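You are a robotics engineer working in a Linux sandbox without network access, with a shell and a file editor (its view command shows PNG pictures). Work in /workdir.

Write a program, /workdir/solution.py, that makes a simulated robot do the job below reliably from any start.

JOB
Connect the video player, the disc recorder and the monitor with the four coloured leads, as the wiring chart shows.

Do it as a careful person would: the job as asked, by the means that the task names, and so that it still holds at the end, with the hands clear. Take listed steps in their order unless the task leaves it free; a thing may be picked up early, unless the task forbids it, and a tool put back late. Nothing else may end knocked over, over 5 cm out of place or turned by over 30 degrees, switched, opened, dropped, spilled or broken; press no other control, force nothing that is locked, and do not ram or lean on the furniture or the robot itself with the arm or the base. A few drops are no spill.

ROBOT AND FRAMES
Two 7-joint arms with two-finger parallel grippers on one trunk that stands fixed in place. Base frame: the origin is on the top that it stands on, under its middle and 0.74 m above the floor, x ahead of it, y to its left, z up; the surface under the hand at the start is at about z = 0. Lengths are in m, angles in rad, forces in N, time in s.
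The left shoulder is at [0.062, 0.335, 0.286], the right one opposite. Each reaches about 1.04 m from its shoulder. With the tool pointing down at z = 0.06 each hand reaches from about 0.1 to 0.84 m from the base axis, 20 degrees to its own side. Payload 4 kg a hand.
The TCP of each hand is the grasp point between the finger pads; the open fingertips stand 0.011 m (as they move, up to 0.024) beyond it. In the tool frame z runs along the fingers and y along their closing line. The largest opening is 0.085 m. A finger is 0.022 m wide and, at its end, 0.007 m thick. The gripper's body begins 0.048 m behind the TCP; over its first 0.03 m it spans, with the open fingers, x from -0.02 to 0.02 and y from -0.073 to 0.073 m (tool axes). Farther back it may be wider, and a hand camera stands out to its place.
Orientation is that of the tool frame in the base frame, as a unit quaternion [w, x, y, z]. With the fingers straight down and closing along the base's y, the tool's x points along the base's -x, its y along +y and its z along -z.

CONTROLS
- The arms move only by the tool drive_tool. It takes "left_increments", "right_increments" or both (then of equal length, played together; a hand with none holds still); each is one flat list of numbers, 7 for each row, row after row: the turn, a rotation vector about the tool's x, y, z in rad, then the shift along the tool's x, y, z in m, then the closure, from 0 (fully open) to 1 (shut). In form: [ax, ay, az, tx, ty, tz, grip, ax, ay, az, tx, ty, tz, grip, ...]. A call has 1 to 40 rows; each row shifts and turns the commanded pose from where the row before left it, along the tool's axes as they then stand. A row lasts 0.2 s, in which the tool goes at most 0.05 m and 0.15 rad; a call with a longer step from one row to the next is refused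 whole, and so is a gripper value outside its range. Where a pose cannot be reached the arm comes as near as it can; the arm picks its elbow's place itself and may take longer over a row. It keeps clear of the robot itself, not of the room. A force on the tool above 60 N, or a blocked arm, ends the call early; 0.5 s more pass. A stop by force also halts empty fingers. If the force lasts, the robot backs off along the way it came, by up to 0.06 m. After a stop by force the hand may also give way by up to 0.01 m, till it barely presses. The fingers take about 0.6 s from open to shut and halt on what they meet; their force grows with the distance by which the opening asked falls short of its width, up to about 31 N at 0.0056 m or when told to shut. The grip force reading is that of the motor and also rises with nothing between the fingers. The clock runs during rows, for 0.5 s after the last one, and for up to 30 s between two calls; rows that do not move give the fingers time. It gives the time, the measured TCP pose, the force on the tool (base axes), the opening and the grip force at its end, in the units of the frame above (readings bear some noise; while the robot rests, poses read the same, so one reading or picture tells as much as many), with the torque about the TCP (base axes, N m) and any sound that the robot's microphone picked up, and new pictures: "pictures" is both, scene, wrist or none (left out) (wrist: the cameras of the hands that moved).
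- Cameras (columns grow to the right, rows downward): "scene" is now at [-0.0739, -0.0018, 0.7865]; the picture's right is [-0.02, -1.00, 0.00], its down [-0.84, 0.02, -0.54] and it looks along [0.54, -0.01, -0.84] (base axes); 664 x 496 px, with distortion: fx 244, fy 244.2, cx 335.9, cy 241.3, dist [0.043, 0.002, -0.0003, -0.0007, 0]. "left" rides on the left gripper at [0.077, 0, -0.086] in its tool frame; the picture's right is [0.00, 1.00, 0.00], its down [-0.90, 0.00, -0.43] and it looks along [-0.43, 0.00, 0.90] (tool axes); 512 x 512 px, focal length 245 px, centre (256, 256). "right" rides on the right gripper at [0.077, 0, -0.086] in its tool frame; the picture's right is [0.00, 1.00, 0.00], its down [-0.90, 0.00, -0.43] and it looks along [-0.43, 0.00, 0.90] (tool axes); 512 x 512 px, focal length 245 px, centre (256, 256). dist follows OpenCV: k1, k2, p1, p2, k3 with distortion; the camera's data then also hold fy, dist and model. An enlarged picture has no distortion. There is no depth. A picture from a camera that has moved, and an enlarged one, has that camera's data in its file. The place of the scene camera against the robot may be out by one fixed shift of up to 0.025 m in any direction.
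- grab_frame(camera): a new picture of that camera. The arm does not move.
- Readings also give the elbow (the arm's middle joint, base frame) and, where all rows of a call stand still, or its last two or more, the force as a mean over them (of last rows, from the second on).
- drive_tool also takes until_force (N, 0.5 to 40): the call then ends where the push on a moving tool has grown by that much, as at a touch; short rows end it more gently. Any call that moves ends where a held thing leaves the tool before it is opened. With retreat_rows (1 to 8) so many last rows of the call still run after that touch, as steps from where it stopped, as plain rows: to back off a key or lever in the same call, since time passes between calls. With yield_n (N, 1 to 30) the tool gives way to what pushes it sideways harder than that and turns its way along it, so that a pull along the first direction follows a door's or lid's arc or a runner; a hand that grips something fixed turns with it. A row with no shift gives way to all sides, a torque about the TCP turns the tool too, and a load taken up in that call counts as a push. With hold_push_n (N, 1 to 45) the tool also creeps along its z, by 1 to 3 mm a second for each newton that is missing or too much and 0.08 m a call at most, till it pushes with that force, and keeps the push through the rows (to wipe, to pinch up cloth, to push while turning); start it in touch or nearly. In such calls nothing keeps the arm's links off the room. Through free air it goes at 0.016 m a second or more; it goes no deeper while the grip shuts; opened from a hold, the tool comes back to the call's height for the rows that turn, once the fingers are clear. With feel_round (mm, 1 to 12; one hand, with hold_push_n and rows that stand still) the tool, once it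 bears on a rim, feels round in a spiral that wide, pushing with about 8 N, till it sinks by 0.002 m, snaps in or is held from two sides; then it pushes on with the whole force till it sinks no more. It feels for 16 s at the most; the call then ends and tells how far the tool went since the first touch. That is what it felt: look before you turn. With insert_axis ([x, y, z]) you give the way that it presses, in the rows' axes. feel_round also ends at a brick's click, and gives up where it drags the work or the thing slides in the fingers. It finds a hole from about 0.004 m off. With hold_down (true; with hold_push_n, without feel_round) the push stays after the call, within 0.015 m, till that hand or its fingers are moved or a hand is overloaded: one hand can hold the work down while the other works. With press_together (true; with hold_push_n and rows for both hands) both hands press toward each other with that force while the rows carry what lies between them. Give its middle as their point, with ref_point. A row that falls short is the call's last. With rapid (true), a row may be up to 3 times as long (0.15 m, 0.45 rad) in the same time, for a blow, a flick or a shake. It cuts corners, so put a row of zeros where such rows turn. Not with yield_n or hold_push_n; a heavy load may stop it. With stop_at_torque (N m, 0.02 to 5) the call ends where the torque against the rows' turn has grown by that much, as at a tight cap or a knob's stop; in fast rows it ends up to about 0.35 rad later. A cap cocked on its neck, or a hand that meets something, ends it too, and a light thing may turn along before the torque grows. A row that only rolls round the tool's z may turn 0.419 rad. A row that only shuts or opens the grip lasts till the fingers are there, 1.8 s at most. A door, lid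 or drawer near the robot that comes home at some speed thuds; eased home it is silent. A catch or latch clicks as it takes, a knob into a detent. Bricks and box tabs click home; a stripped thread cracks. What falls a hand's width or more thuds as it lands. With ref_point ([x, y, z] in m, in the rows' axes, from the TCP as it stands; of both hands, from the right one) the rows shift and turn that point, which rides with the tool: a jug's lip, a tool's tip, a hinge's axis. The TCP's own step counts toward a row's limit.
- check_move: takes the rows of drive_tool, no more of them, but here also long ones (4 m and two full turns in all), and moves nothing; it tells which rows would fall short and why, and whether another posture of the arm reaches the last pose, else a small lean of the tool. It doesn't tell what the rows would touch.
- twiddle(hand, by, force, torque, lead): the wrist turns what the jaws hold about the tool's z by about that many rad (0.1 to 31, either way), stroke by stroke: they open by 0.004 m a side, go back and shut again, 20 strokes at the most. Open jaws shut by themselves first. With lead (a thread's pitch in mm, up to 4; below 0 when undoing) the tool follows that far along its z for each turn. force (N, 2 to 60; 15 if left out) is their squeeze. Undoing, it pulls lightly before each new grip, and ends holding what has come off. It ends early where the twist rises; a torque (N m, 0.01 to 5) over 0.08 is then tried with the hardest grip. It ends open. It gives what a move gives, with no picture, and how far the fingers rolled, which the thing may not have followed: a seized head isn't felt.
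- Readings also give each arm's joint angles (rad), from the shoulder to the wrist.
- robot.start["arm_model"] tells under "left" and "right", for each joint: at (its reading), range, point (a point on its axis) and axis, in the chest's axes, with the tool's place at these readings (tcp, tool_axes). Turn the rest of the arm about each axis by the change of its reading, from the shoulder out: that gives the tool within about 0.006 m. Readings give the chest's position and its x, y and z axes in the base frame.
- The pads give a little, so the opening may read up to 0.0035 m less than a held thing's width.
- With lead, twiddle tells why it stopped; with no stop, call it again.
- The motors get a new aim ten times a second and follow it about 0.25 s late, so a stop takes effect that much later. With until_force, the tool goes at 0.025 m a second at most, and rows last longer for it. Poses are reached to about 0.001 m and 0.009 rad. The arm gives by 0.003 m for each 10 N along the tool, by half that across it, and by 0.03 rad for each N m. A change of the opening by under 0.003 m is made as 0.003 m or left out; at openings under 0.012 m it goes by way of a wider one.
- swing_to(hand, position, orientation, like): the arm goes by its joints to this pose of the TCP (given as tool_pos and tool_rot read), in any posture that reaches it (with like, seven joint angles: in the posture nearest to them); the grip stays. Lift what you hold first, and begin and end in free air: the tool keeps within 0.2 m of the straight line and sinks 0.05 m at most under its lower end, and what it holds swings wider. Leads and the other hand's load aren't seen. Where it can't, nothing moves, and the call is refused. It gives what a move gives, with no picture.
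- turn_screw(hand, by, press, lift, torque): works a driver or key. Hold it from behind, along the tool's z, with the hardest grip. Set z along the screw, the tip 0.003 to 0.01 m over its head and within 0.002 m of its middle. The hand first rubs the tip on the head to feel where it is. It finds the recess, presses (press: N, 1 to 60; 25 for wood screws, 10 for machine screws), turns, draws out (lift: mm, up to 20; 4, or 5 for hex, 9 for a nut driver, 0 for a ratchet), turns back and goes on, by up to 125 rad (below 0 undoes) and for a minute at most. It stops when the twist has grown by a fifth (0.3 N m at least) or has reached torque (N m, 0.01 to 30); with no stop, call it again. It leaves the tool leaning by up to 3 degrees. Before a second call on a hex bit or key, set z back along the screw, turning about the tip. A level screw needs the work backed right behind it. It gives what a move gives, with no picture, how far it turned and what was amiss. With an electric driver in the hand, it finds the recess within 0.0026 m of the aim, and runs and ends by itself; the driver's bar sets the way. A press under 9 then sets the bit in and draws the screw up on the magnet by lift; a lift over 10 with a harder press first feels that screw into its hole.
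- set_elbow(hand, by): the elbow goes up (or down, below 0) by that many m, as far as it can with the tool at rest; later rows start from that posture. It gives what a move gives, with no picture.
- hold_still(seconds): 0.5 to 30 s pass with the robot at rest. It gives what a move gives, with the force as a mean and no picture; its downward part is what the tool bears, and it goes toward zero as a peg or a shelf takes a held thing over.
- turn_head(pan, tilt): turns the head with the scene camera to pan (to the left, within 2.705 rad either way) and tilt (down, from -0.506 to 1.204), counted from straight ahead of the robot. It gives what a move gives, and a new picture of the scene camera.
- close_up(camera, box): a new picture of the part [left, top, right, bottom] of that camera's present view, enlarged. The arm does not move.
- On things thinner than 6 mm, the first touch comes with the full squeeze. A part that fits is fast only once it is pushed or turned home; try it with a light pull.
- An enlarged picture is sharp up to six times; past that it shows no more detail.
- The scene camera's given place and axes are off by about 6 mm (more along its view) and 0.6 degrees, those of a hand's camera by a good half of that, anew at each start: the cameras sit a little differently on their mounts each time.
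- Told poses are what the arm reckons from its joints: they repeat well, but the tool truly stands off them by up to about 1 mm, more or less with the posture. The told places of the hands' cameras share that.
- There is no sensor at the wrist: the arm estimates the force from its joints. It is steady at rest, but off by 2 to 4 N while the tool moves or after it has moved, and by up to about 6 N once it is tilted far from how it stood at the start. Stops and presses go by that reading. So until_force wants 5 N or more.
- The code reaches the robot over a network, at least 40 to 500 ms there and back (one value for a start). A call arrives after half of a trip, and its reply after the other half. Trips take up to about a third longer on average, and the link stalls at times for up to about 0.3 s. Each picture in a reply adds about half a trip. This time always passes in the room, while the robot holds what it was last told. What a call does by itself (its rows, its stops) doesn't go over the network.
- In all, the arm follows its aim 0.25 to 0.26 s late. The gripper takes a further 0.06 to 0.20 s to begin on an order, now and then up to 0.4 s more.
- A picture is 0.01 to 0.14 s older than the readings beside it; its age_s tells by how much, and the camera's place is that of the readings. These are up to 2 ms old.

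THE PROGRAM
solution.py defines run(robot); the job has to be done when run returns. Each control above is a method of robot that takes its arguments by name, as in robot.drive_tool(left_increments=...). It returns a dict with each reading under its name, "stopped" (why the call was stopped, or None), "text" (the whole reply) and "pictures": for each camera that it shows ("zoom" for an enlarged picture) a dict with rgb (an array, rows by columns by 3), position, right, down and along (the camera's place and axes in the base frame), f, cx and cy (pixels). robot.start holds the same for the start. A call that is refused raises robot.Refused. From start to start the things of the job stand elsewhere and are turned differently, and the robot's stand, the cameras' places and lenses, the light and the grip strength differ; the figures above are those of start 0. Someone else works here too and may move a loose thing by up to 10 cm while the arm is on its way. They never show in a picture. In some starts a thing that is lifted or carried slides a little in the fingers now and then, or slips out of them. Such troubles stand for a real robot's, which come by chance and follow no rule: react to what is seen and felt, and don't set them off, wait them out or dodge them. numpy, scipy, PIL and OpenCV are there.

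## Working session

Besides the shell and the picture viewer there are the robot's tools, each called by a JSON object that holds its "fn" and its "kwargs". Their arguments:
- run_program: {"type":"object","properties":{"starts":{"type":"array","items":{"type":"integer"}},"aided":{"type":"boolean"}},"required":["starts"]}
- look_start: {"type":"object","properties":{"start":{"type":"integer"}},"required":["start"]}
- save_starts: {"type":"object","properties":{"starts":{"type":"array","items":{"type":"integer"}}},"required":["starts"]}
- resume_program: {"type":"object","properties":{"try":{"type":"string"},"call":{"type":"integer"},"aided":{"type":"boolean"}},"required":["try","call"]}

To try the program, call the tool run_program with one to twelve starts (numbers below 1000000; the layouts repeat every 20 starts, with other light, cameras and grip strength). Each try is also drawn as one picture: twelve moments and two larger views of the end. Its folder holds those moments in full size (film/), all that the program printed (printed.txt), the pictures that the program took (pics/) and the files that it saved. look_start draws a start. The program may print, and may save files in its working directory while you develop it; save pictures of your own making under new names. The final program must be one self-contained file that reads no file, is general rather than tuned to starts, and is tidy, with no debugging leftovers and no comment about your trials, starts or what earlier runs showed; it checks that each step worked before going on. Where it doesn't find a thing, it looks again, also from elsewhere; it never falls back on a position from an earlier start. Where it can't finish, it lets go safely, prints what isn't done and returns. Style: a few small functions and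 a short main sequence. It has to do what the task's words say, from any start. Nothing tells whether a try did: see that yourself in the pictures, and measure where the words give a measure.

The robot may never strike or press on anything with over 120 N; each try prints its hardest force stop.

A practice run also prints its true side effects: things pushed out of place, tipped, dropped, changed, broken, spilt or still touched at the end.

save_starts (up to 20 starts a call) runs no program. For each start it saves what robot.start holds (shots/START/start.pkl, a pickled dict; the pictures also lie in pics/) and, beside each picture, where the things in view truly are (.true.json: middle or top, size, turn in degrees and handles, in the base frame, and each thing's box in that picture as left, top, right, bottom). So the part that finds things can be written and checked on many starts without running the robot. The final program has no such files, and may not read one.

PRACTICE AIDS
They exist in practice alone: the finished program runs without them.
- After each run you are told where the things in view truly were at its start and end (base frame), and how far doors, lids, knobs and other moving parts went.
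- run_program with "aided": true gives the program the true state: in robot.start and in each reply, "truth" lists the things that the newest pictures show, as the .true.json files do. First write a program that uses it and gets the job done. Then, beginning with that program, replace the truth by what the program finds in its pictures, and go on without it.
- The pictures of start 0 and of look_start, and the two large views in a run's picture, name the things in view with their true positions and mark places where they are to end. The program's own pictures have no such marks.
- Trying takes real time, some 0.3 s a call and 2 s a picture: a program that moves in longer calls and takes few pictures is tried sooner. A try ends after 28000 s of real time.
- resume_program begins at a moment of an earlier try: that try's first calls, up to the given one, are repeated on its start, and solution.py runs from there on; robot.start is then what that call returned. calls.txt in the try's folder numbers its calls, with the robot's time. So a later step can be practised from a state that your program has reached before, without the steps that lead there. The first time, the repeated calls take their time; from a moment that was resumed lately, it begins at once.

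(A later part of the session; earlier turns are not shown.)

```bash
cd /workdir; cat src/h_work.py
```

```text
# ---------------------------------------------------------------- handling plugs and leads

def zoom_on(arm, point, size):
    """An enlarged picture, `size` pixels wide, round a point."""
    local = (point - arm.pose.p) @ arm.pose.R - CAMERA
    pixel = 256 + 245 * np.array([local[1], local @ np.cross(CAMERA_AIM, [0, 1, 0])]) / (local @ CAMERA_AIM)
    left, top = np.clip(pixel - size / 2, 0, 512 - size).astype(int).tolist()
    return arm.look([left, top, left + size, top + size])


def look_closely(bench, arm, place):
    view = zoom_on(arm, place, 200)
    return view, LeadMap([bench.with_hidden(view)], place, (0.07, 0.07), 0.0005)


def lower(arm, pose):
    """Lower the open fingers to the table."""
    near, free = arm.move(pose + 0.02 * UP, until_force=TOUCH), arm.reading("contact_force")
    if not (near and arm.move(pose, step=0.007, until_force=TOUCH)) or arm.reading("contact_force")[2] - free[2] > 10:
        raise Setback("the fingers did not get down to the table")
    note("down", arm.pose.p - pose.p, arm.reading("contact_force") - free)


def check_held(arm, widths=(0.0095, 0.0135)):
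    if not widths[0] < arm.reading("width") < widths[1]:
        raise Setback(f"the {arm.name} hand does not hold what it should")


def let_go(arm):
    """Open the fingers a little and lift them clear."""
    if arm.opening < OPENING:
        arm.grip(OPENING)
    if arm.pose.p[2] < 0.085:
        arm.move(arm.pose + (0.03 * UP - 0.05 * arm.pose.R[:, 2]))
    arm.opening, arm.busy = OPENING, False


def let_go_of_lead(bench, arm):
    """Open the fingers wide and lift them well clear, since a springy lead clings to fingers that stand close."""
    for _ in range(2):
        arm.grip(max([OPENING] + [wide for wide in (0.035, 0.055) if hand_room(arm.pose, bench.devices, wide) > 0]))
        arm.move(arm.pose + (0.03 * UP - 0.04 * arm.pose.R[:, 2]))
    arm.grip(OPENING)


def refined(drag, pinches):
    """The drag with its pinch set anew, to the one of some pinches that is most like it."""
    old = drag.pinch
    new = min(pinches, key=lambda pinch: pinch.cost + 60 * np.linalg.norm(pinch.place - old.place), default=None)
    if new is None or np.linalg.norm(new.place - old.place) > 0.03:
        raise Setback(f"the {drag.colour} lead cannot be taken alone here")
    note("pinch", new.place - old.place, new.opening, new.heading - old.heading)
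    shift, swivel = drag.shift + old.place - new.place, drag.swivel + old.heading - new.heading
    return drag._replace(pinch=new, shift=shift, swivel=swivel)


def take_lead(bench, drag):
    """Look closely at the lead and pinch it; returns the drag as it is now to be made."""
    arm, headings = drag.arm, drag.pinch.heading + np.array([-0.25, 0.0, 0.25])
    table = look_closely(bench, arm, drag.pinch.place)[1]
    drag = refined(drag, pinches_on(bench, table, drag.colour, headings, [drag.pinch.tilt], 0.0))
    place, heading, tilt, arm.opening, _ = drag.pinch
    lower(arm, pinch_at(place, heading, tilt))
    # Fingers askew of a lead would push it towards the device as they shut, so they first rake it outward.
    raked = place - RAKE * min(bench.devices.values(), key=lambda device: device.distance(place)).axes[:, 0]
    if arm.opening > 0.028 and table.finger_room(drag.colour, raked, heading, arm.opening) > 0:
        arm.move(pinch_at(raked, heading, tilt), step=0.005)
        note("raked", zoom_on(arm, place, 200) and "")
    arm.grip(0.0)
    note("gripped", arm.reading("width"), zoom_on(arm, place, 200) and "")
    check_held(arm, (0.0005, 0.02))
    return drag


def pull_clear(bench, drag):
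    """Pinch a lead and carry it gently a little way, so that its plug comes to lie in the open."""
    arm = drag.arm
    try:
        bench.go(arm, drag.postures)
        carried, laid = drag_poses(take_lead(bench, drag))[3:5]
        down = arm.pose
        if not all(arm.move(pose, step=0.005, until_force=8) for pose in (down + 0.05 * UP, carried)):
            arm.move(Pose(np.append(down.p[:2], arm.pose.p[2]), down.R), step=0.012)
            arm.move(down + 0.003 * UP, step=0.012)
            raise Setback(f"the {drag.colour} lead cannot be carried that way")
        note("dragged", arm.reading("width"), arm.reading("contact_force"))
        arm.move(laid, step=0.012)
    finally:
        bench.failures.append(drag.pinch.place)
        if arm.pose.p[2] < 0.095:
            let_go_of_lead(bench, arm)


def nudge(bench, job, plug, table):
    """Push a plug sideways with the shut fingers, away from a lead that lies beside it; tells whether it could.

    The fingers come down over the plug and sweep out, so a raised lead stays behind them and a flat one below them.
    """
    middle = pinch_at(plug.p + 0.004 * plug.R[:, 0], plug.heading, 0.2)
    for distance, away in product((0.025, 0.016), (plug.R[:, 1], -plug.R[:, 1])):
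        end = distance - PLUG_RADIUS - 0.007
        stages = [(0.0, 0.015), (-0.015, 0.015), (-0.015, 0.0065), (end, 0.0065), (end - 0.006, HOVER)]
        path = [middle + (aside * away + height * UP) for aside, height in stages]
        if (table.finger_room(job.colour, plug.p + distance * away, plug.heading) > 0.001
                and min(hand_room(pose, bench.devices, 0.0) for pose in path) > 0.004):
            job.arm.grip(0.0)
            note("nudge", away, distance)
            return all(job.arm.move(pose, until_force=TOUCH) for pose in path)
    return False


def pick_up(bench, job):
    """Look closely at the plug, take it and lift it; returns the tool's pose in the plug's frame."""
    arm = job.arm
    bench.go(arm, job.pick)
    view, table = look_closely(bench, arm, job.plug.p)
    near = [plug for _, plug in table.plugs(job.colour)
            if np.linalg.norm(plug.p - job.plug.p) < 0.025 and plug.R[:, 0] @ job.plug.R[:, 0] > 0.85]
    if not near:
        raise Setback(f"the {job.colour} plug is not where it was")
    plug = fit_plug(view, near[0])
    grasp = grasp_of(plug, job.tilt)
    room = table.plug_room(job.colour, plug)
    note("hover", plug.p[:2], np.degrees(plug.heading), room, plug=plug, colour=job.colour)
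    if room < -0.001 or hand_room(grasp, bench.devices) < 0:
        if room > 0 or not nudge(bench, job, plug, table):
            bench.failures.append(plug.p)
        note("after nudge", zoom_on(arm, plug.p, 200) and "")
        raise Setback(f"there is no room for the fingers at the {job.colour} plug")
    lower(arm, grasp)
    arm.grip(0.0)
    note("gripped", arm.reading("width"))
    check_held(arm)
    hold = Pose((plug.inverse @ arm.pose).p * [1, 0, 1], tool_axes(0.0, job.tilt))
    note("hold", hold=hold, colour=job.colour)
    note("zoom", zoom_on(arm, plug.p, 130) and "") 
    from_under = 0.003 * UP - 0.02 * plug.R[:, 0]
    if table.crosses_pin(job.colour, plug) and hand_room(grasp + from_under, bench.devices) > 0.002:
        note("from under")
        arm.move(arm.pose + from_under, step=0.007)
    arm.move(arm.pose + HOVER * UP, step=0.02)
    check_held(arm)
    return hold


def plan_brace(bench, job):
    """A start posture and a pose for the other hand on top of the device, nearly in line with the socket."""
    helper, device = bench.other(job.arm), job.device
    others = np.vstack([*job.arm.balls(job.put), bench.other_balls(helper)])
    options = []
    for depth, aside, lean, heading in product((0.06, 0.13), (0.0, 0.06), (0.0, 0.4, 0.7), (0.7, 1.8, -1.2)):
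        edge = device.size[1] / 2 - 0.03
        across = np.clip(device.sockets[job.colour] + helper.side * aside, -edge, edge)
        point = device.point([depth, across, device.size[2] + 0.011 * np.sin(lean)])
        pose = fingertips_at(point, turn([-helper.side * lean, 0, 0]) @ tool_axes(helper.side * heading, 0.0))
        cost, postures = postures_for(helper, [pose + 0.05 * UP, pose], bench.devices, others)
        cost += travel([helper.joints], postures[:, 0])[0] + 10 * abs(across - device.sockets[job.colour]) + lean
        options += [(cost[index], postures[index, 0], pose) for index in np.argsort(cost)[:1]]
    for _, posture, pose in sorted(options, key=lambda option: option[0])[:8]:
        if bench.way(helper, posture):
            return posture, pose
    raise Setback(f"the {helper.name} hand cannot get to the top of the {device.name}")


def hold_down(bench, job):
    """Press the other hand's shut fingers on top of the device, so that it does not slide away from the plug."""
    helper = bench.other(job.arm)
    posture, pose = plan_brace(bench, job)
    bench.go(helper, [posture])
    helper.opening, helper.busy = 0.0, True
    helper.move(pose + 0.006 * UP, until_force=TOUCH)
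    helper.drive(STILL, hold_push_n=25, hold_down=True, insert_axis=(-UP @ pose.R).tolist())
    note("brace", pose.p, helper.pose.p - pose.p, helper.reading("contact_force"), helper.readings["stopped"])
    if helper.reading("contact_force")[2] < 12:
        raise Setback(f"the {helper.name} hand does not bear on the {job.device.name}")


def press(arm, device, force, rows=STILL, **options):
    """Push the held plug straight into a device's front, and ease off again."""
    axis = (device.axes[:, 0] @ arm.pose.R).tolist()
    arm.readings.update({"heard": None, f"the {arm.name} tool went since the first touch": None}); note("x")
    arm.drive(rows, hold_push_n=force, insert_axis=axis, **options)
    note("push", arm.readings.get("heard"), arm.readings.get(f"the {arm.name} tool went since the first touch"), arm.readings.get(f"{arm.name}_mean force"))
    if arm.reading("contact_force") @ device.axes[:, 0] < -7:
        arm.drive(STILL, hold_push_n=2, insert_axis=axis)


def push_from_behind(job):
    """Drive home a plug that binds half way in: take it by the boot, where it cannot slide, and rock it."""
    arm, device, axes = job.arm, job.device, tool_axes(0.0, job.tilt)
    front_corner = np.array([BOOT_END - 0.001, 0.0, -0.002])
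    arm.grip(OPENING)
    arm.move(device.seat(job.colour, job.roll) @ fingertips_at(front_corner + 0.011 * axes[:, 0], axes), step=0.008)
    arm.grip(0.0)
    note("zoom", zoom_on(arm, device.seat(job.colour).p, 130) and "")
    check_held(arm, (0.002, 0.0135))
    phase = np.linspace(0, np.pi, 37)
    spiral = np.sin(phase)[:, None] * (np.outer(np.cos(6 * phase), device.axes[:, 1]) + np.outer(np.sin(6 * phase), UP))
    for force, sway in ((24, 0.04), (28, 0.06)):
        if "snap" not in arm.heard:
            press(arm, device, force, np.pad(sway * np.diff(spiral, axis=0) @ arm.pose.R, ((0, 0), (0, 3))),
                  ref_point=((device.socket(job.colour) - arm.pose.p) @ arm.pose.R).tolist())


def line_up(bench, job, hold, raised):
    """Bring the pin just before the hole, as the hand's camera sees it between the fingers."""
    arm, device = job.arm, job.device
    if not arm.move(way_in(device, job.colour, job.roll, hold)[1] + raised * UP, until_force=TOUCH):
        raise Setback(f"the way to the {device.name}'s {job.colour} socket is blocked")
    check_held(arm)
    view = zoom_on(arm, (arm.pose @ hold.inverse).p, 130)
    pixel, quality = spot_socket(view, device, job.colour, 0.006, rim=False)
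    shift = view.on_level(pixel, SOCKET_Z) - device.socket(job.colour)
    note("standoff", quality, shift @ device.axes, hold=hold, seat=device.seat(job.colour, job.roll))
    if quality > 0.2:
        device.place[:2] += shift[:2]
    elif quality < 0.05 and not bench.mishaps(device.socket(job.colour)):
        bench.failures.append(device.socket(job.colour))
        raise Setback(f"the {device.name}'s {job.colour} socket is not before the plug")
    arm.move(way_in(device, job.colour, job.roll, hold)[1] + raised * UP + 0.004 * device.axes[:, 0])


def push_home(bench, job, hold):
    """Push the plug into its socket until it clicks."""
    arm, device = job.arm, job.device
    arm.heard.discard("snap")
    for raised in (0.0, -0.0035, 0.0035):
        line_up(bench, job, hold, raised)
        press(arm, device, 26, feel_round=4)
        missing, *astray = (way_in(device, job.colour, job.roll, hold)[2].p - arm.pose.p) @ device.axes
        note("depth", -missing, astray)
        note("zoom", zoom_on(arm, (arm.pose @ hold.inverse).p, 130) and "")
        if "snap" in arm.heard or np.hypot(*astray) > 0.0065:
            break
        if missing < 0.008:
            push_from_behind(job)
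            break
    if "snap" not in arm.heard:
        raise Setback(f"the {job.colour} plug did not click into the {device.name}")
    device.filled.add(job.colour)


def release_device(helper):
    if helper.busy:
        helper.opening, helper.busy = OPENING, False
        helper.move(helper.pose + 0.06 * UP)


def put_back(bench, job):
    """Draw a plug back from its socket and lay it where it came from."""
    arm = job.arm
    if np.linalg.norm(arm.pose.p - job.device.socket(job.colour)) < 0.07:
        arm.move(arm.pose + -0.03 * job.device.axes[:, 0], step=0.01)
        arm.move(arm.pose + 0.05 * UP)
    release_device(bench.other(arm))
    bench.go(arm, job.pick, anchor_of(bench, job.colour))
    arm.move(grasp_of(job.plug, job.tilt) + 0.004 * UP, step=0.015)


def carry(bench, job, hold):
    """Carry the held plug to where it waits above and before its socket."""
    arm, waiting = job.arm, way_in(job.device, job.colour, job.roll, hold)[0]
    bench.go(arm, arm.solve(waiting, job.put[:1], 10)[0], anchor_of(bench, job.colour), Arm.creep)
    check_held(arm)
    note("zoom", zoom_on(arm, (arm.pose @ hold.inverse).p, 130) and "")


def connect(bench, job):
    """Take one plug from the table to its socket."""
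    arm = job.arm
    try:
        arm.busy = True
        hold = pick_up(bench, job)
        carry(bench, job, hold)
        hold_down(bench, job)
        push_home(bench, job, hold)
    except Setback:
        bench.failures.append(job.plug.p)
        if arm.opening == 0 and arm.reading("width") > 0.002 and arm.pose.p[2] > 0.045:
            put_back(bench, job)
        raise
    finally:
        let_go(arm)
        release_device(bench.other(arm))


# ---------------------------------------------------------------- the job

def choose_step(bench, unsure):
    """Look the table over, from more sides if need be; None when nothing is left that can be done."""
    if unsure or not bench.open_sockets():
        look_over(bench, LOOKOUTS[1:])
    step = next_step(bench, look_over(bench, LOOKOUTS[:1]))
    if step or not bench.open_sockets():
        return step
    table = look_over(bench, LOOKOUTS)
    step = next_step(bench, table) or step_for_unseen(bench, table)
    if not step:
        bench.failures.clear()
    return step or next_step(bench, table)


def connect_all(bench):
    """Take step after step until every plug is seen to be home, or none that is left can be reached."""
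    step = choose_step(bench, False)
    while step:
        try:
            (connect if isinstance(step, Job) else pull_clear)(bench, step)
            step = choose_step(bench, False)
        except Setback as setback:
            print("Setback:", setback)
            step = choose_step(bench, True)


def run(robot):
    bench = Bench(robot)
    for arm in bench.arms:
        arm.grip(OPENING)
    if not find_devices(bench):
        print("Not done: the three devices cannot be made out, so no lead is connected.")
        return
    connect_all(bench)
    for colour, device in bench.open_sockets():
        print(f"Not done: the {colour} plug is not in the {device.name}.")
```

```bash
cd /workdir; cat src/a_head.py src/b_vision.py
```

```text
"""Connect the video player, the disc recorder and the monitor with the four coloured leads.

The hand cameras find the sockets and the plugs. For each plug, one hand picks it up and pushes it
home until it clicks, while the other hand holds the device down.
"""
from collections import Counter, namedtuple
from itertools import islice, product

import cv2
import numpy as np
from scipy.ndimage import map_coordinates
from scipy.optimize import least_squares, minimize
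from scipy.spatial.distance import cdist
from scipy.spatial.transform import Rotation

# The wiring chart: each lead joins the two sockets of its own colour.
CHART = {"yellow": ("player", "recorder"), "white": ("player", "recorder"),
         "red": ("player", "recorder"), "blue": ("recorder", "monitor")}
# Each device's depth, width and height, and how far its sockets lie left of the middle of its front.
DEVICES = {"player": ((0.22, 0.36, 0.099), {"yellow": -0.04, "white": -0.09, "red": -0.14}),
           "recorder": ((0.22, 0.27, 0.109), {"yellow": 0.105, "white": 0.055, "red": 0.005, "blue": -0.06}),
           "monitor": ((0.22, 0.21, 0.234), {"blue": 0.07, "grey": 0.02})}
SOCKET_Z, SOCKET_RADIUS = 0.042, 0.011
# A plug, measured along its axis from the middle of its body: end of the boot, body, tip of the pin.
BOOT_END, HALF_BODY, PIN_TIP, PLUG_RADIUS = -0.025, 0.015, 0.027, 0.006
LEAD_LENGTH = 0.40
# The sockets, in the order that is preferred when several plugs are equally easy to take.
ORDER = [("red", "player"), ("white", "player"), ("yellow", "player"), ("yellow", "recorder"),
         ("white", "recorder"), ("red", "recorder"), ("blue", "monitor"), ("blue", "recorder")]
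MOST_TRIES = 15

SIDES = {"left": 1, "right": -1}
UP, STILL = np.array([0.0, 0.0, 1.0]), np.zeros((10, 6))
FINGERTIP, OPENING, HOVER, STANDOFF, RAKE = 0.0238, 0.022, 0.08, 0.008, 0.02
# The force at which a move close to things ends.
TOUCH = 15
# A hand's camera and its line of sight, in the tool frame.
CAMERA, CAMERA_AIM = np.array([0.077, 0.0, -0.086]), np.array([-0.43, 0.0, 0.90])
# Places of the left hand's camera (x, y, z) with the hand's heading, tilt and roll; mirrored for the right.
LOOKOUTS = [(0.17, 0.26, 0.42, 0.2, 0.1, -0.1), (0.14, 0.17, 0.34, 0.5, 0.35, -0.1), (0.27, 0.24, 0.42, 1.3, 0.0, 0.0)]
OUT_OF_THE_WAY = (0.20, 0.52, 0.52, 0.9, 0.0, 0.0)
# Balls round the nearly shut hand, its wrist and its camera: x, y, z and radius in the tool frame.
HAND = np.array([(0, side * y, z, radius) for side in (-1, 1)
                 for y, z, radius in ((0.010, 0.012, 0.012), (0.020, -0.022, 0.016), (0.043, -0.058, 0.020))]
                + [(0, 0, z, 0.045) for z in np.linspace(-0.11, -0.31, 5)]
                + [(x, side * y, z, radius) for side in (-1, 1)
                   for x, y, z, radius in ((0.06, 0.025, -0.155, 0.03), (-0.045, 0.01, -0.107, 0.024))]
                + [(0.082, 0, -0.1, 0.025)])
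# Balls round the robot's mast and the feet of its arms, in the base frame.
TRUNK = np.array([(0, 0, z, 0.08 if z < 0.15 else 0.04) for z in np.arange(0, 0.8, 0.05)]
                 + [(0.06, side * 0.33, z, 0.052) for side in (-1, 1) for z in np.linspace(0, 0.28, 7)])


class Setback(Exception):
    """A step did not work; the hands are cleared and the table is looked over again."""


# ---------------------------------------------------------------- geometry

class Pose(namedtuple("Pose", "p R")):
    """A place and its axes (columns). A plug's pose has the middle of its body and x along its pin."""

    def __matmul__(self, other):
        return Pose(self.p + self.R @ other.p, self.R @ other.R)

    def __add__(self, shift):
        return Pose(self.p + shift, self.R)

    @property
    def inverse(self):
        return Pose(-self.p @ self.R, self.R.T)

    @property
    def heading(self):
        return np.arctan2(self.R[1, 0], self.R[0, 0])


def tool_axes(heading, tilt, roll=0.0):
    """Fingers down with the camera behind them; `tilt` leans the wrist back and `roll` to the right."""
    return Rotation.from_euler("ZXY", [heading, roll, -tilt]).as_matrix() @ np.diag([-1.0, 1.0, -1.0])


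def fingertips_at(point, axes):
    return Pose(point - FINGERTIP * axes[:, 2], axes)


def level(heading):
    """The level unit vector of a heading."""
    return np.stack([np.cos(heading), np.sin(heading), np.zeros_like(heading)], -1)


def turn(vector):
    return Rotation.from_rotvec(vector).as_matrix()


def unit(vector):
    return vector / np.linalg.norm(vector)


def ramp(value, low, high):
    return np.clip((value - low) / (high - low), 0, 1)


def grid(first, second):
    return np.stack(np.meshgrid(first, second, indexing="ij"), -1)


class Device:
    """A device on the table; `place` is the middle of its front (x, y) and the heading into its sockets."""

    def __init__(self, name, place):
        self.name, self.place = name, np.array(place, float)
        self.size, self.sockets = np.array(DEVICES[name][0]), DEVICES[name][1]
        self.filled = set()

    @property
    def axes(self):
        return turn(self.place[2] * UP)

    def point(self, local):
        return np.asarray(local) @ self.axes.T + [*self.place[:2], 0]

    def socket(self, colour):
        return self.point([0, self.sockets[colour], SOCKET_Z])

    def seat(self, colour, roll=0.0):
        """The pose of a plug that is home in a socket."""
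        return Pose(self.socket(colour), self.axes) @ Pose(np.array([-HALF_BODY, 0, 0]), turn([roll, 0, 0]))

    def boxes(self):
        """Middles and half sizes, in the device's axes, of its case, what stands behind it, and its plugs."""
        case = (self.size / 2 * [1, 0, 1], self.size / 2)
        behind = ([self.size[0] + 0.25, 0, 0.3], [0.25, self.size[1] / 2 + 0.1, 0.3])
        plugs = [([-0.022, self.sockets[colour], SOCKET_Z], [0.022, 0.007, 0.007]) for colour in self.filled]
        return np.array([case, behind] + plugs)

    def distance(self, points):
        local = (points - [*self.place[:2], 0]) @ self.axes
        outside = [np.abs(local - middle) - half for middle, half in self.boxes()]
        return np.min([np.linalg.norm(np.maximum(d, 0), axis=-1) + np.minimum(d.max(-1), 0) for d in outside], 0)


# ---------------------------------------------------------------- pictures

class View:
    """A hand camera's picture; `mount` is the camera's shift and turn from its told place, `white` its top level."""

    def __init__(self, picture, hand, mount, white):
        self.hand, self.mount = hand, mount
        self.told = Pose(np.array(picture["position"]), np.array([picture[k] for k in ("right", "down", "along")]).T)
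        self.f, self.centre = picture["f"], np.array([picture["cx"], picture["cy"]]) - 0.5
        rgb = picture["rgb"].astype(np.float32) * float(255 / white)
        coarse = cv2.resize(rgb, (64, 64), interpolation=cv2.INTER_AREA).reshape(-1, 3) + 10
        cast = np.median(coarse / coarse.mean(1, keepdims=True), 0)
        self.rgb = np.minimum(rgb * cast.max() / cast, 255)

    @property
    def camera(self):
        return Pose(self.told.p + self.told.R @ self.mount[:3], self.told.R @ turn(self.mount[3:]))

    def project(self, points):
        place, axes = self.camera
        local = (points - place) @ axes
        return local[..., :2] / np.maximum(local[..., 2:], 1e-3) * self.f + self.centre

    def on_level(self, pixel, z):
        """Where the ray through a pixel meets a level plane."""
        place, axes = self.camera
        ray = axes @ [*(pixel - self.centre), self.f]
        return place + ray * (z - place[2]) / min(ray[2], -1e-6)

    def resample(self, image, points):
        pixels = self.project(points).astype(np.float32)
        return cv2.remap(image, pixels[..., 0], pixels[..., 1], cv2.INTER_LINEAR)

    def shows(self, points):
        pixels = self.project(points)
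        return np.all((pixels > 2) & (pixels < np.array(self.rgb.shape[1::-1]) - 3), -1)


def tint(rgb, colour):
    """How strongly each pixel has a lead's colour; for white, its brightness."""
    r, g, b = np.moveaxis(rgb, -1, 0)
    if colour in ("white", "grey"):
        return rgb.min(-1) / 255
    excess = {"yellow": np.minimum(r, g) - b, "red": r - g - np.abs(g - b), "blue": b - r}[colour]
    return excess / (rgb.max(-1) + 20)


def coloured_discs(view, colour):
    """Places, at socket height, of the separate patches of a colour that are about as big as a socket."""
    count, labels = cv2.connectedComponents((tint(view.rgb, colour) > 0.2).astype(np.uint8))
    places = []
    for label in range(1, count):
        pixels = np.argwhere(labels == label)[:, ::-1]
        place = view.on_level(pixels.mean(0), SOCKET_Z)
        length = np.ptp(pixels, axis=0).max() / view.f * ((place - view.camera.p) @ view.camera.R[:, 2])
        if len(pixels) >= 8 and 0.011 < length < 0.034 and 0.2 < place[0] < 0.65:
            places.append(place)
    return places


def spot_socket(view, device, colour, reach, rim=True):
    """The pixel of a socket's hole within `reach` of where it is expected, and how clearly it shows.

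    Without `rim` only the middle of the coloured disc is used, as seen between the closed fingers.
    """
    step, margin = 0.00025, 0.014
    steps = np.arange(-int((reach + margin) / step), int((reach + margin) / step) + 1) * step
    face = device.socket(colour) + grid(steps, steps) @ device.axes.T[1:]
    patch = view.resample(view.rgb, face)
    edge = int(margin / step)
    radius = np.linalg.norm(grid(*[np.arange(-edge, edge + 1) * step] * 2), axis=-1)

    def ring(image, inner, outer):
        kernel = ((radius >= inner) & (radius <= outer)).astype(np.float32)
        return cv2.filter2D(image, -1, kernel / kernel.sum())[edge:-edge, edge:-edge]

    band = (0.0034, SOCKET_RADIUS - 0.001 if rim else 0.005)
    disc = ring(patch, *band)
    spread = np.sqrt(np.maximum(ring(patch ** 2, *band) - disc ** 2, 0).sum(-1))
    score = (disc - ring(patch, 0, 0.0018)).max(-1) - 2 * spread
    if rim:
        score += np.linalg.norm(disc - ring(patch, SOCKET_RADIUS + 0.0005, SOCKET_RADIUS + 0.0025), axis=-1)
    if colour in ("white", "grey"):
        score -= 200 * (np.ptp(disc, axis=-1) > 0.3 * (disc.max(-1) + 20))
    else:
        score -= 200 * (tint(disc, colour) < 0.15)
    best = np.unravel_index(np.argmax(cv2.GaussianBlur(score, (0, 0), 1)), score.shape)
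    inside = all(0 < index < len(score) - 1 for index in best)
    place = face[best[0] + edge, best[1] + edge]
    return view.project(place), score[best] / (disc[best].max() + 20) * inside * view.shows(place)


def plug_shows(view, device, colour):
    """How clearly a plug stands out of its socket in a picture, from 0 to about 0.5; None if that is out of sight."""
    seat = device.seat(colour)
    along = np.linspace(-0.028, -0.010, 6) if colour == "white" else np.linspace(-0.024, 0.002, 8)
    points = seat.p + grid(along, np.linspace(-0.016, 0.016, 17)) @ seat.R.T[:2]
    if not view.shows(points).all() or view.project(points)[..., 1].max() > 270:
        return None
    shade = tint(view.resample(view.rgb, points), colour)
    middle = shade[:, 5:-5].max(1)
    if colour == "white":
        return np.median(1 - np.maximum(shade[:, :4].min(1), shade[:, -4:].min(1)) / (middle + 0.01))
    return np.sort(middle)[1]


def guess_devices(view):
    """Rough places of the devices whose socket colours show in a picture."""
    discs = {colour: coloured_discs(view, colour) for colour in ("yellow", "red", "blue")}
    guesses = []
    for yellow, red in product(discs["yellow"], discs["red"]):
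        if abs(np.linalg.norm(yellow - red) - 0.10) < 0.012 and yellow[1] - red[1] > 0.06:
            heading = np.arctan2(red[0] - yellow[0], yellow[1] - red[1])
            guesses += [(name, "red", red, heading) for name in ("player", "recorder")]
    guesses += [("monitor", "blue", blue, h) for blue in discs["blue"] for h in np.arange(-0.8, 0.5, 0.03)]
    best = {}
    for name, colour, socket, heading in guesses:
        device = Device(name, [*(socket - DEVICES[name][1][colour] * level(heading + np.pi / 2))[:2], heading])
        score = likeness(view, device)
        if score > best.get(name, (0.0,))[0]:
            best[name] = (score, device)
    return best


def likeness(view, device):
    """How well a picture agrees with a device at this place; below zero where it does not."""
    def seen(across, heights):
        points = device.point(np.insert(grid(across, heights), 0, 0, -1))
        return view.resample(view.rgb, points)[view.shows(points)]

    offsets = list(device.sockets.values())
    panel = seen(np.linspace(min(offsets) - 0.02, max(offsets) + 0.02, 20), [0.016, 0.024])
    around = {c: seen(y + np.array([-0.006, 0.006]), [SOCKET_Z]) for c, y in device.sockets.items()}
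    if len(panel) < 30 or not all(len(pixels) for pixels in around.values()):
        return -1.0
    bright, table = np.median(panel.mean(-1)), np.median(view.rgb[:200])
    if device.name == "monitor":
        grey, screen = around["grey"].mean(), seen(np.linspace(-0.075, 0.075, 16), [0.10, 0.14, 0.18])
        if len(screen) < 10 or np.median(tint(panel, "yellow")) < 0.04 or np.median(screen) > 0.6 * bright:
            return -1.0
        between = seen(device.sockets["grey"] + np.array([-0.016, 0.016]), [SOCKET_Z]).mean()
        return (between - grey - panel.mean(-1).std()) / bright
    if device.name == "recorder":
        return min(bright / table - 0.8, tint(around["blue"], "blue").mean() - 0.1)
    return min(0.9 - bright / table, tint(around["white"], "white").mean() - bright / 255 - 0.1)


def fit_devices(devices, sightings, mounts=()):
    """Move the devices, and the camera mounts if given, to agree with (view, device, colour, pixel) sightings."""
    parts = [device.place for device in devices] + list(mounts)
    start = np.concatenate(parts)
    leeway = np.concatenate([[0.05, 0.05, 0.05]] * len(devices) + [[0.005] * 3 + [0.008] * 3] * len(mounts))

    def misfit(x):
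        for part, values in zip(parts, np.split(start + x * leeway, np.cumsum([len(p) for p in parts]))):
            part[:] = values
        errors = [(view.project(device.socket(colour)) - pixel) / (0.0016 * view.f)
                  for view, device, colour, pixel in sightings]
        return np.concatenate(errors + [x])

    errors = misfit(least_squares(misfit, np.zeros(len(start)), loss="soft_l1").x)
    return np.median(np.abs(errors[:2 * len(sightings)]))
```

```bash
cd /workdir; cat src/d_arm.py src/f_bench.py
```

```text
# ---------------------------------------------------------------- arms

class Arm:
    """One arm: its geometry, its readings and its plain moves."""

    def __init__(self, robot, name, readings, heard):
        self.robot, self.name, self.side, self.readings, self.heard = robot, name, SIDES[name], readings, heard
        self.mount, self.white, self.opening, self.busy = np.zeros(6), 190, OPENING, False
        model = robot.start["arm_model"][name]
        chest, axes = np.array(robot.start["chest position"]), np.array(robot.start["chest axes"])
        self.modelled, (self.low, self.high) = np.array(model["at"]), np.array(model["range"]).T
        self.pivots = model["point"] @ axes + chest
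        self.hinges = np.array([unit(hinge) for hinge in model["axis"] @ axes])
        self.tool = Pose(model["tcp"] @ axes + chest, (model["tool_axes"] @ axes).T)
        self.seeds = np.random.default_rng(0).uniform(self.low, self.high, (160, 7))

    def reading(self, name):
        return np.array(self.readings[f"{self.name}_{name}"])

    @property
    def joints(self):
        return self.reading("joint angles")

    @property
    def pose(self):
        return Pose(self.reading("tool_pos"), Rotation.from_quat(np.roll(self.reading("tool_rot"), -1)).as_matrix())

    def forward(self, postures):
        """Tool poses, joint pivots and joint axes of an array of postures."""
        axes, shift, pivots, hinges = np.tile(np.eye(3), (len(postures), 1, 1)), 0, [], []
        for pivot, hinge, angles in zip(self.pivots, self.hinges, (postures - self.modelled).T):
            pivots.append(axes @ pivot + shift)
            hinges.append(axes @ hinge)
            axes = axes @ turn(angles[:, None] * hinge)
            shift = pivots[-1] - axes @ pivot
        return Pose(shift, axes) @ self.tool, np.stack(pivots, 1), np.stack(hinges, 1)

    def solve(self, pose, postures, steps):
        """Bend each of the postures towards a tool pose; also tells which of them get there."""
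        for _ in range(steps):
            tool, pivots, hinges = self.forward(postures)
            twist = Rotation.from_matrix(pose.R @ tool.R.transpose(0, 2, 1)).as_rotvec()
            error = np.hstack([pose.p - tool.p, 0.3 * twist])
            jacobian = np.concatenate([np.cross(hinges, tool.p[:, None] - pivots), 0.3 * hinges], 2)
            normal = jacobian.transpose(0, 2, 1) @ jacobian + 2e-4 * np.eye(6)
            change = (jacobian @ np.linalg.solve(normal, error[..., None]))[..., 0]
            change /= np.maximum(1, 2 * np.abs(change).max(1, keepdims=True))
            postures = np.clip(postures + change, self.low + 0.05, self.high - 0.05)
        return postures, np.linalg.norm(error, axis=1) < 1e-3

    def balls(self, postures):
        """Balls (x, y, z, radius) round the hand, the forearm and the upper arm in each posture."""
        tool, pivots, _ = self.forward(np.atleast_2d(postures))
        hand = tool.p[:, None] + HAND[:, :3] @ tool.R.transpose(0, 2, 1)
        links = [pivots[:, a] + share * (pivots[:, b] - pivots[:, a])
                 for a, b, last in ((3, 5, 0.75), (3, 1, 0.6)) for share in np.linspace(0, last, 4)]
        centres = np.concatenate([hand, np.stack(links, 1)], 1)
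        return np.insert(centres, 3, np.append(HAND[:, 3], [0.055] * len(links)), 2)

    def call(self, control, **arguments):
        try:
            reply = getattr(self.robot, control)(**arguments)
        except self.robot.Refused as refusal:
            raise Setback(f"{control} was refused: {refusal}")
        self.readings.update(reply)
        self.heard.update(sound for sound in ("snap", "pop") if sound in str(reply.get("heard")))
        return reply

    def drive(self, steps, **options):
        """Play rows of turns and shifts, with the fingers at their set opening."""
        rows = [float(value) for step in steps for value in (*step, 1 - self.opening / 0.085)]
        return self.call("drive_tool", **{f"{self.name}_increments": rows}, **options)

    def move(self, goal, step=0.025, **options):
        """Take the tool straight to a pose; tells whether it got there."""
        way = self.pose.inverse @ goal
        twist = Rotation.from_matrix(way.R).as_rotvec()
        count = int(min(40, 1 + max(np.linalg.norm(way.p) / step, np.linalg.norm(twist) / 0.12)))
        reply = self.drive([(*twist / count, *way.p @ turn(twist * row / count) / count) for row in range(count)],
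                           **options)
        return not reply["stopped"] and np.linalg.norm(self.pose.p - goal.p) < 0.006

    def grip(self, opening):
        self.opening = opening
        self.drive(np.zeros((1, 6)))

    def swing_once(self, goal, posture):
        """One swing by the joints; tells whether the robot accepted it."""
        try:
            reply = self.call("swing_to", hand=self.name, position=goal.p.tolist(), like=posture.tolist(),
                              orientation=np.roll(Rotation.from_matrix(goal.R).as_quat(), 1).tolist())
        except Setback:
            return False
        if reply["stopped"] or np.abs(self.joints - posture).max() > 0.3:
            raise Setback(f"the {self.name} arm did not get to the planned posture")
        return True

    def swing(self, posture, halvings=3):
        """Go to a posture; a way that bows out far or is refused is taken in halves, and at last in straight legs."""
        places, axes = self.forward(np.linspace(self.joints, posture, 9))[0]
        bow = np.linalg.norm(places - np.linspace(places[0], places[-1], 9), axis=1).max()
        sag = min(places[0, 2], places[-1, 2]) - places[:, 2].min()
        if bow < 0.13 and sag < 0.035 and self.swing_once(Pose(places[-1], axes[-1]), posture):
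            return
        if halvings:
            self.swing((self.joints + posture) / 2, halvings - 1)
            self.swing(posture, halvings - 1)
        elif not self.move(Pose(places[-1], axes[-1])):
            raise Setback(f"the {self.name} arm was stopped on its way")

    def creep(self, posture):
        """Go to a posture slowly, in short straight legs that end as soon as a held lead is caught."""
        for stage in np.linspace(self.joints, posture, 2 + int(np.abs(posture - self.joints).max() / 0.35))[1:]:
            places, axes = self.forward(stage[None])[0]
            self.move(Pose(places[0], axes[0]), until_force=10)
            note("creep", np.abs(self.joints - stage).max(), np.linalg.norm(self.pose.p - places[0]), self.reading("contact_force"))
            if self.readings["stopped"] or np.linalg.norm(self.reading("contact_force")) > 12:
                raise Setback(f"the lead in the {self.name} hand is caught on something")
            if np.abs(self.joints - stage).max() > 0.1:
                self.swing(stage)

    def look(self, box=None):
        reply = self.call("close_up", camera=self.name, box=box) if box else self.call("grab_frame", camera=self.name)
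        picture = reply["pictures"]["zoom" if box else self.name]
        self.white = max(self.white, np.percentile(picture["rgb"], 99.9))
        return View(picture, self.name, self.mount, self.white)


# ---------------------------------------------------------------- the bench and looking it over

class Bench:
    """The two arms and what is known of the table."""

    def __init__(self, robot):
        readings = dict(robot.start)
        self.heard = set()
        self.arms = [Arm(robot, name, readings, self.heard) for name in SIDES]
        self.devices, self.failures, self.tries = {}, [], Counter()

    def other(self, arm):
        return self.arms[self.arms[0] is arm]

    def other_balls(self, arm):
        other = self.other(arm)
        return other.balls(other.joints)[0]

    def way(self, arm, posture, anchor=None):
        return route(arm, arm.joints, posture, self.devices, self.other_balls(arm), anchor)

    def go(self, arm, postures, anchor=None, gait=Arm.swing):
        """Take an arm to the first of some postures; the other arm makes way if it hinders any of them."""
        other, way = self.other(arm), self.way(arm, postures[0], anchor)
        if not other.busy and (not way or gaps(arm.balls(postures), self.other_balls(arm)).min() < 0.06):
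            self.reach(other, station(other, OUT_OF_THE_WAY))
            way = self.way(arm, postures[0], anchor)
        if not way:
            raise Setback(f"the {arm.name} arm has no clear way")
        for leg in way:
            gait(arm, leg)

    def reach(self, arm, pose):
        """Swing an arm to a tool pose; tells whether that was possible as things stand."""
        if np.linalg.norm(arm.pose.p - pose.p) < 0.01 and np.allclose(arm.pose.R, pose.R, atol=0.05):
            return True
        cost, postures = postures_for(arm, [pose], self.devices, self.other_balls(arm))
        easiest = postures[np.argsort(cost + travel([arm.joints], postures[:, 0])[0])[:3], 0]
        way = next(filter(None, (self.way(arm, posture) for posture in easiest)), [])
        try:
            for leg in way:
                arm.swing(leg)
        except Setback:
            return False
        return bool(way)

    def look_from(self, lookout):
        """Take both hands to a look-out and return their pictures."""
        lowest_first = sorted(self.arms, key=lambda arm: arm.pose.p[2])
        there = {arm: self.reach(arm, station(arm, lookout)) for arm in lowest_first}
        return [arm.look() for arm in self.arms if there[arm] or self.reach(arm, station(arm, lookout))]

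    def with_hidden(self, view):
        """A picture that has just been taken, together with its pixels that do not show the table."""
        arm = self.arms[list(SIDES).index(view.hand)]
        balls = np.vstack([TRUNK, self.other_balls(arm), arm.balls(arm.joints)[0, len(HAND):]])
        return view, hidden_pixels(view, self.devices, balls)

    def open_sockets(self):
        return [(colour, self.devices[name]) for colour, name in ORDER if colour not in self.devices[name].filled]

    def mishaps(self, place):
        """How often something has gone wrong at a place."""
        return sum(np.linalg.norm(place[:2] - failure[:2]) < 0.02 for failure in self.failures)


def station(arm, lookout):
    """The tool pose of a look-out."""
    x, y, z, heading, tilt, roll = lookout
    axes = tool_axes(arm.side * heading, tilt, arm.side * roll)
    return Pose([x, arm.side * y, z] - axes @ CAMERA, axes)


def faces(view, device, colour, furthest=0.6):
    """Whether a socket is near enough to a camera, turned towards it, and in its picture clear of the fingers."""
    socket = device.socket(colour)
    ray, (column, row) = socket - view.camera.p, view.project(socket) - view.centre
    return (view.shows(socket) and row < (10 if abs(column) < 50 else 25)
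            and np.linalg.norm(ray) < min(furthest, ray @ device.axes[:, 0] / 0.3))


def sightings_of(devices, views, reach, furthest=0.6):
    """The open sockets that show clearly in the pictures, within `reach` of where they are expected."""
    found = []
    for view, device in product(views, devices):
        for colour in sorted(set(device.sockets) - device.filled):
            if faces(view, device, colour, furthest):
                pixel, quality = spot_socket(view, device, colour, reach)
                if quality > 0.25:
                    found.append((view, device, colour, pixel))
    return found


def close_views(bench, arm, device, colour):
    """Pictures of a socket and its neighbours from nearby, from three sides."""
    views = []
    for heading, roll in ((0.6, 0.0), (0.0, 0.35), (-0.45, 0.0)):
        for tilt in (0.42, 0.25, 0.1):
            axes = tool_axes(device.place[2] + arm.side * heading, tilt, arm.side * roll)
            pose = Pose(device.socket(colour) - axes @ (CAMERA + 0.26 * CAMERA_AIM), axes)
            if hand_room(pose, bench.devices) > 0.03 and bench.reach(arm, pose):
                views.append(arm.look())
                break
    bench.reach(arm, station(arm, LOOKOUTS[0]))
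    return views


def best_guesses(views):
    """For each device that shows, the rough place at which most of its sockets are seen in all the pictures."""
    guesses = [guess for view in views for guess in guess_devices(view).values()]
    guesses.sort(key=lambda guess: guess[0] * (1 + len(sightings_of([guess[1]], views, 0.01))))
    return {device.name: device for _, device in guesses}


def measure(devices, views, mounts=()):
    """Fit devices, and the cameras' mounts if given, to close pictures; returns the fewest sockets seen on one."""
    for reach in (0.02, 0.007, 0.004):
        sightings = sightings_of(devices, views, reach, 0.42)
        if not sightings:
            return 0
        misfit = fit_devices(devices, sightings, mounts)
    note("survey" if mounts else "measured", len(views), len(sightings), misfit, {d.name: d.place.copy() for d in devices}, list(mounts))
    seen = Counter(device for device, _ in {sighting[1:3] for sighting in sightings})
    return min(seen[device] for device in devices) if misfit < 1.0 else 0


def find_devices(bench):
    """Find the three devices from afar, then measure them from nearby; tells whether that worked."""
    far, near, sockets = [], [], 0
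    for lookout in LOOKOUTS:
        far += bench.look_from(lookout)
        bench.devices = best_guesses(far + near)
        if len(bench.devices) == len(DEVICES):
            for arm, name, colour in zip(bench.arms, ("player", "recorder"), ("red", "blue")):
                near += close_views(bench, arm, bench.devices[name], colour)
            bench.devices = best_guesses(far + near)
            sockets = measure(list(bench.devices.values()), near, [arm.mount for arm in bench.arms])
            if sockets >= 2:
                break
    return sockets > 0


def seems_shifted(device, guess, views):
    """Whether far pictures show a device out of its place; if it is out by much, its place is set by them."""
    def sockets_seen(at):
        return len({colour for _, _, colour, _ in sightings_of([at], views, 0.007)} - device.filled)

    before = Device(device.name, device.place)
    measurable = len(device.sockets) - len(device.filled) >= 2
    if measurable and np.hypot(*(guess.place - device.place)[:2]) < 0.13 and sockets_seen(guess) > sockets_seen(device):
        note("guess taken", device.name, guess.place - device.place)
        device.place[:] = guess.place
    sightings = sightings_of([device], views, 0.02)
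    if sightings:
        fit_devices([device], sightings)
    shift = max(np.linalg.norm(device.socket(colour) - before.socket(colour)) for colour in device.sockets)
    note("follow", device.name, len(sightings), shift)
    if shift < 0.012:
        device.place[:] = before.place
    return shift > 0.005


def measure_again(bench, device, colour):
    """Measure a device once more from nearby, round one of its open sockets."""
    before, arm = device.place.copy(), bench.arms[int(device.socket(colour)[1] < 0)]
    if not measure([device], close_views(bench, arm, device, colour)):
        device.place[:] = before


def check_plugs(bench, views):
    """Count a socket as open again if its plug is gone: it was heard to pop out, or the hole shows."""
    for device in bench.devices.values():
        for colour in sorted(device.filled):
            shown = [share for share in (plug_shows(view, device, colour) for view in views) if share is not None]
            holes = [spot_socket(view, device, colour, 0.005)[1] for view in views if faces(view, device, colour)]
            note("check", colour, device.name, shown, holes) if shown and np.mean(shown) < 0.3 else 0
            if shown and np.mean(shown) < 0.2 and ("pop" in bench.heard or max(holes, default=0) > 0.3):
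                device.filled.remove(colour)


def look_over(bench, lookouts):
    """Check the devices and their plugs, and draw a plan of the table with the leads on it."""
    views, shifted = [], set()
    unfinished = {device: colour for colour, device in bench.open_sockets()}
    for lookout in lookouts:
        new = bench.look_from(lookout)
        guesses = best_guesses(new)
        shifted.update(device for device in unfinished if seems_shifted(device, guesses.get(device.name, device), new))
        check_plugs(bench, new)
        views += [bench.with_hidden(view) for view in new]
    for device in shifted:
        measure_again(bench, device, unfinished[device])
    left, right = bench.devices["player"].place[1] + 0.3, bench.devices["monitor"].place[1] - 0.22
    return LeadMap(views, (0.3, (left + right) / 2), (0.3, (left - right) / 2), 0.0015)
```

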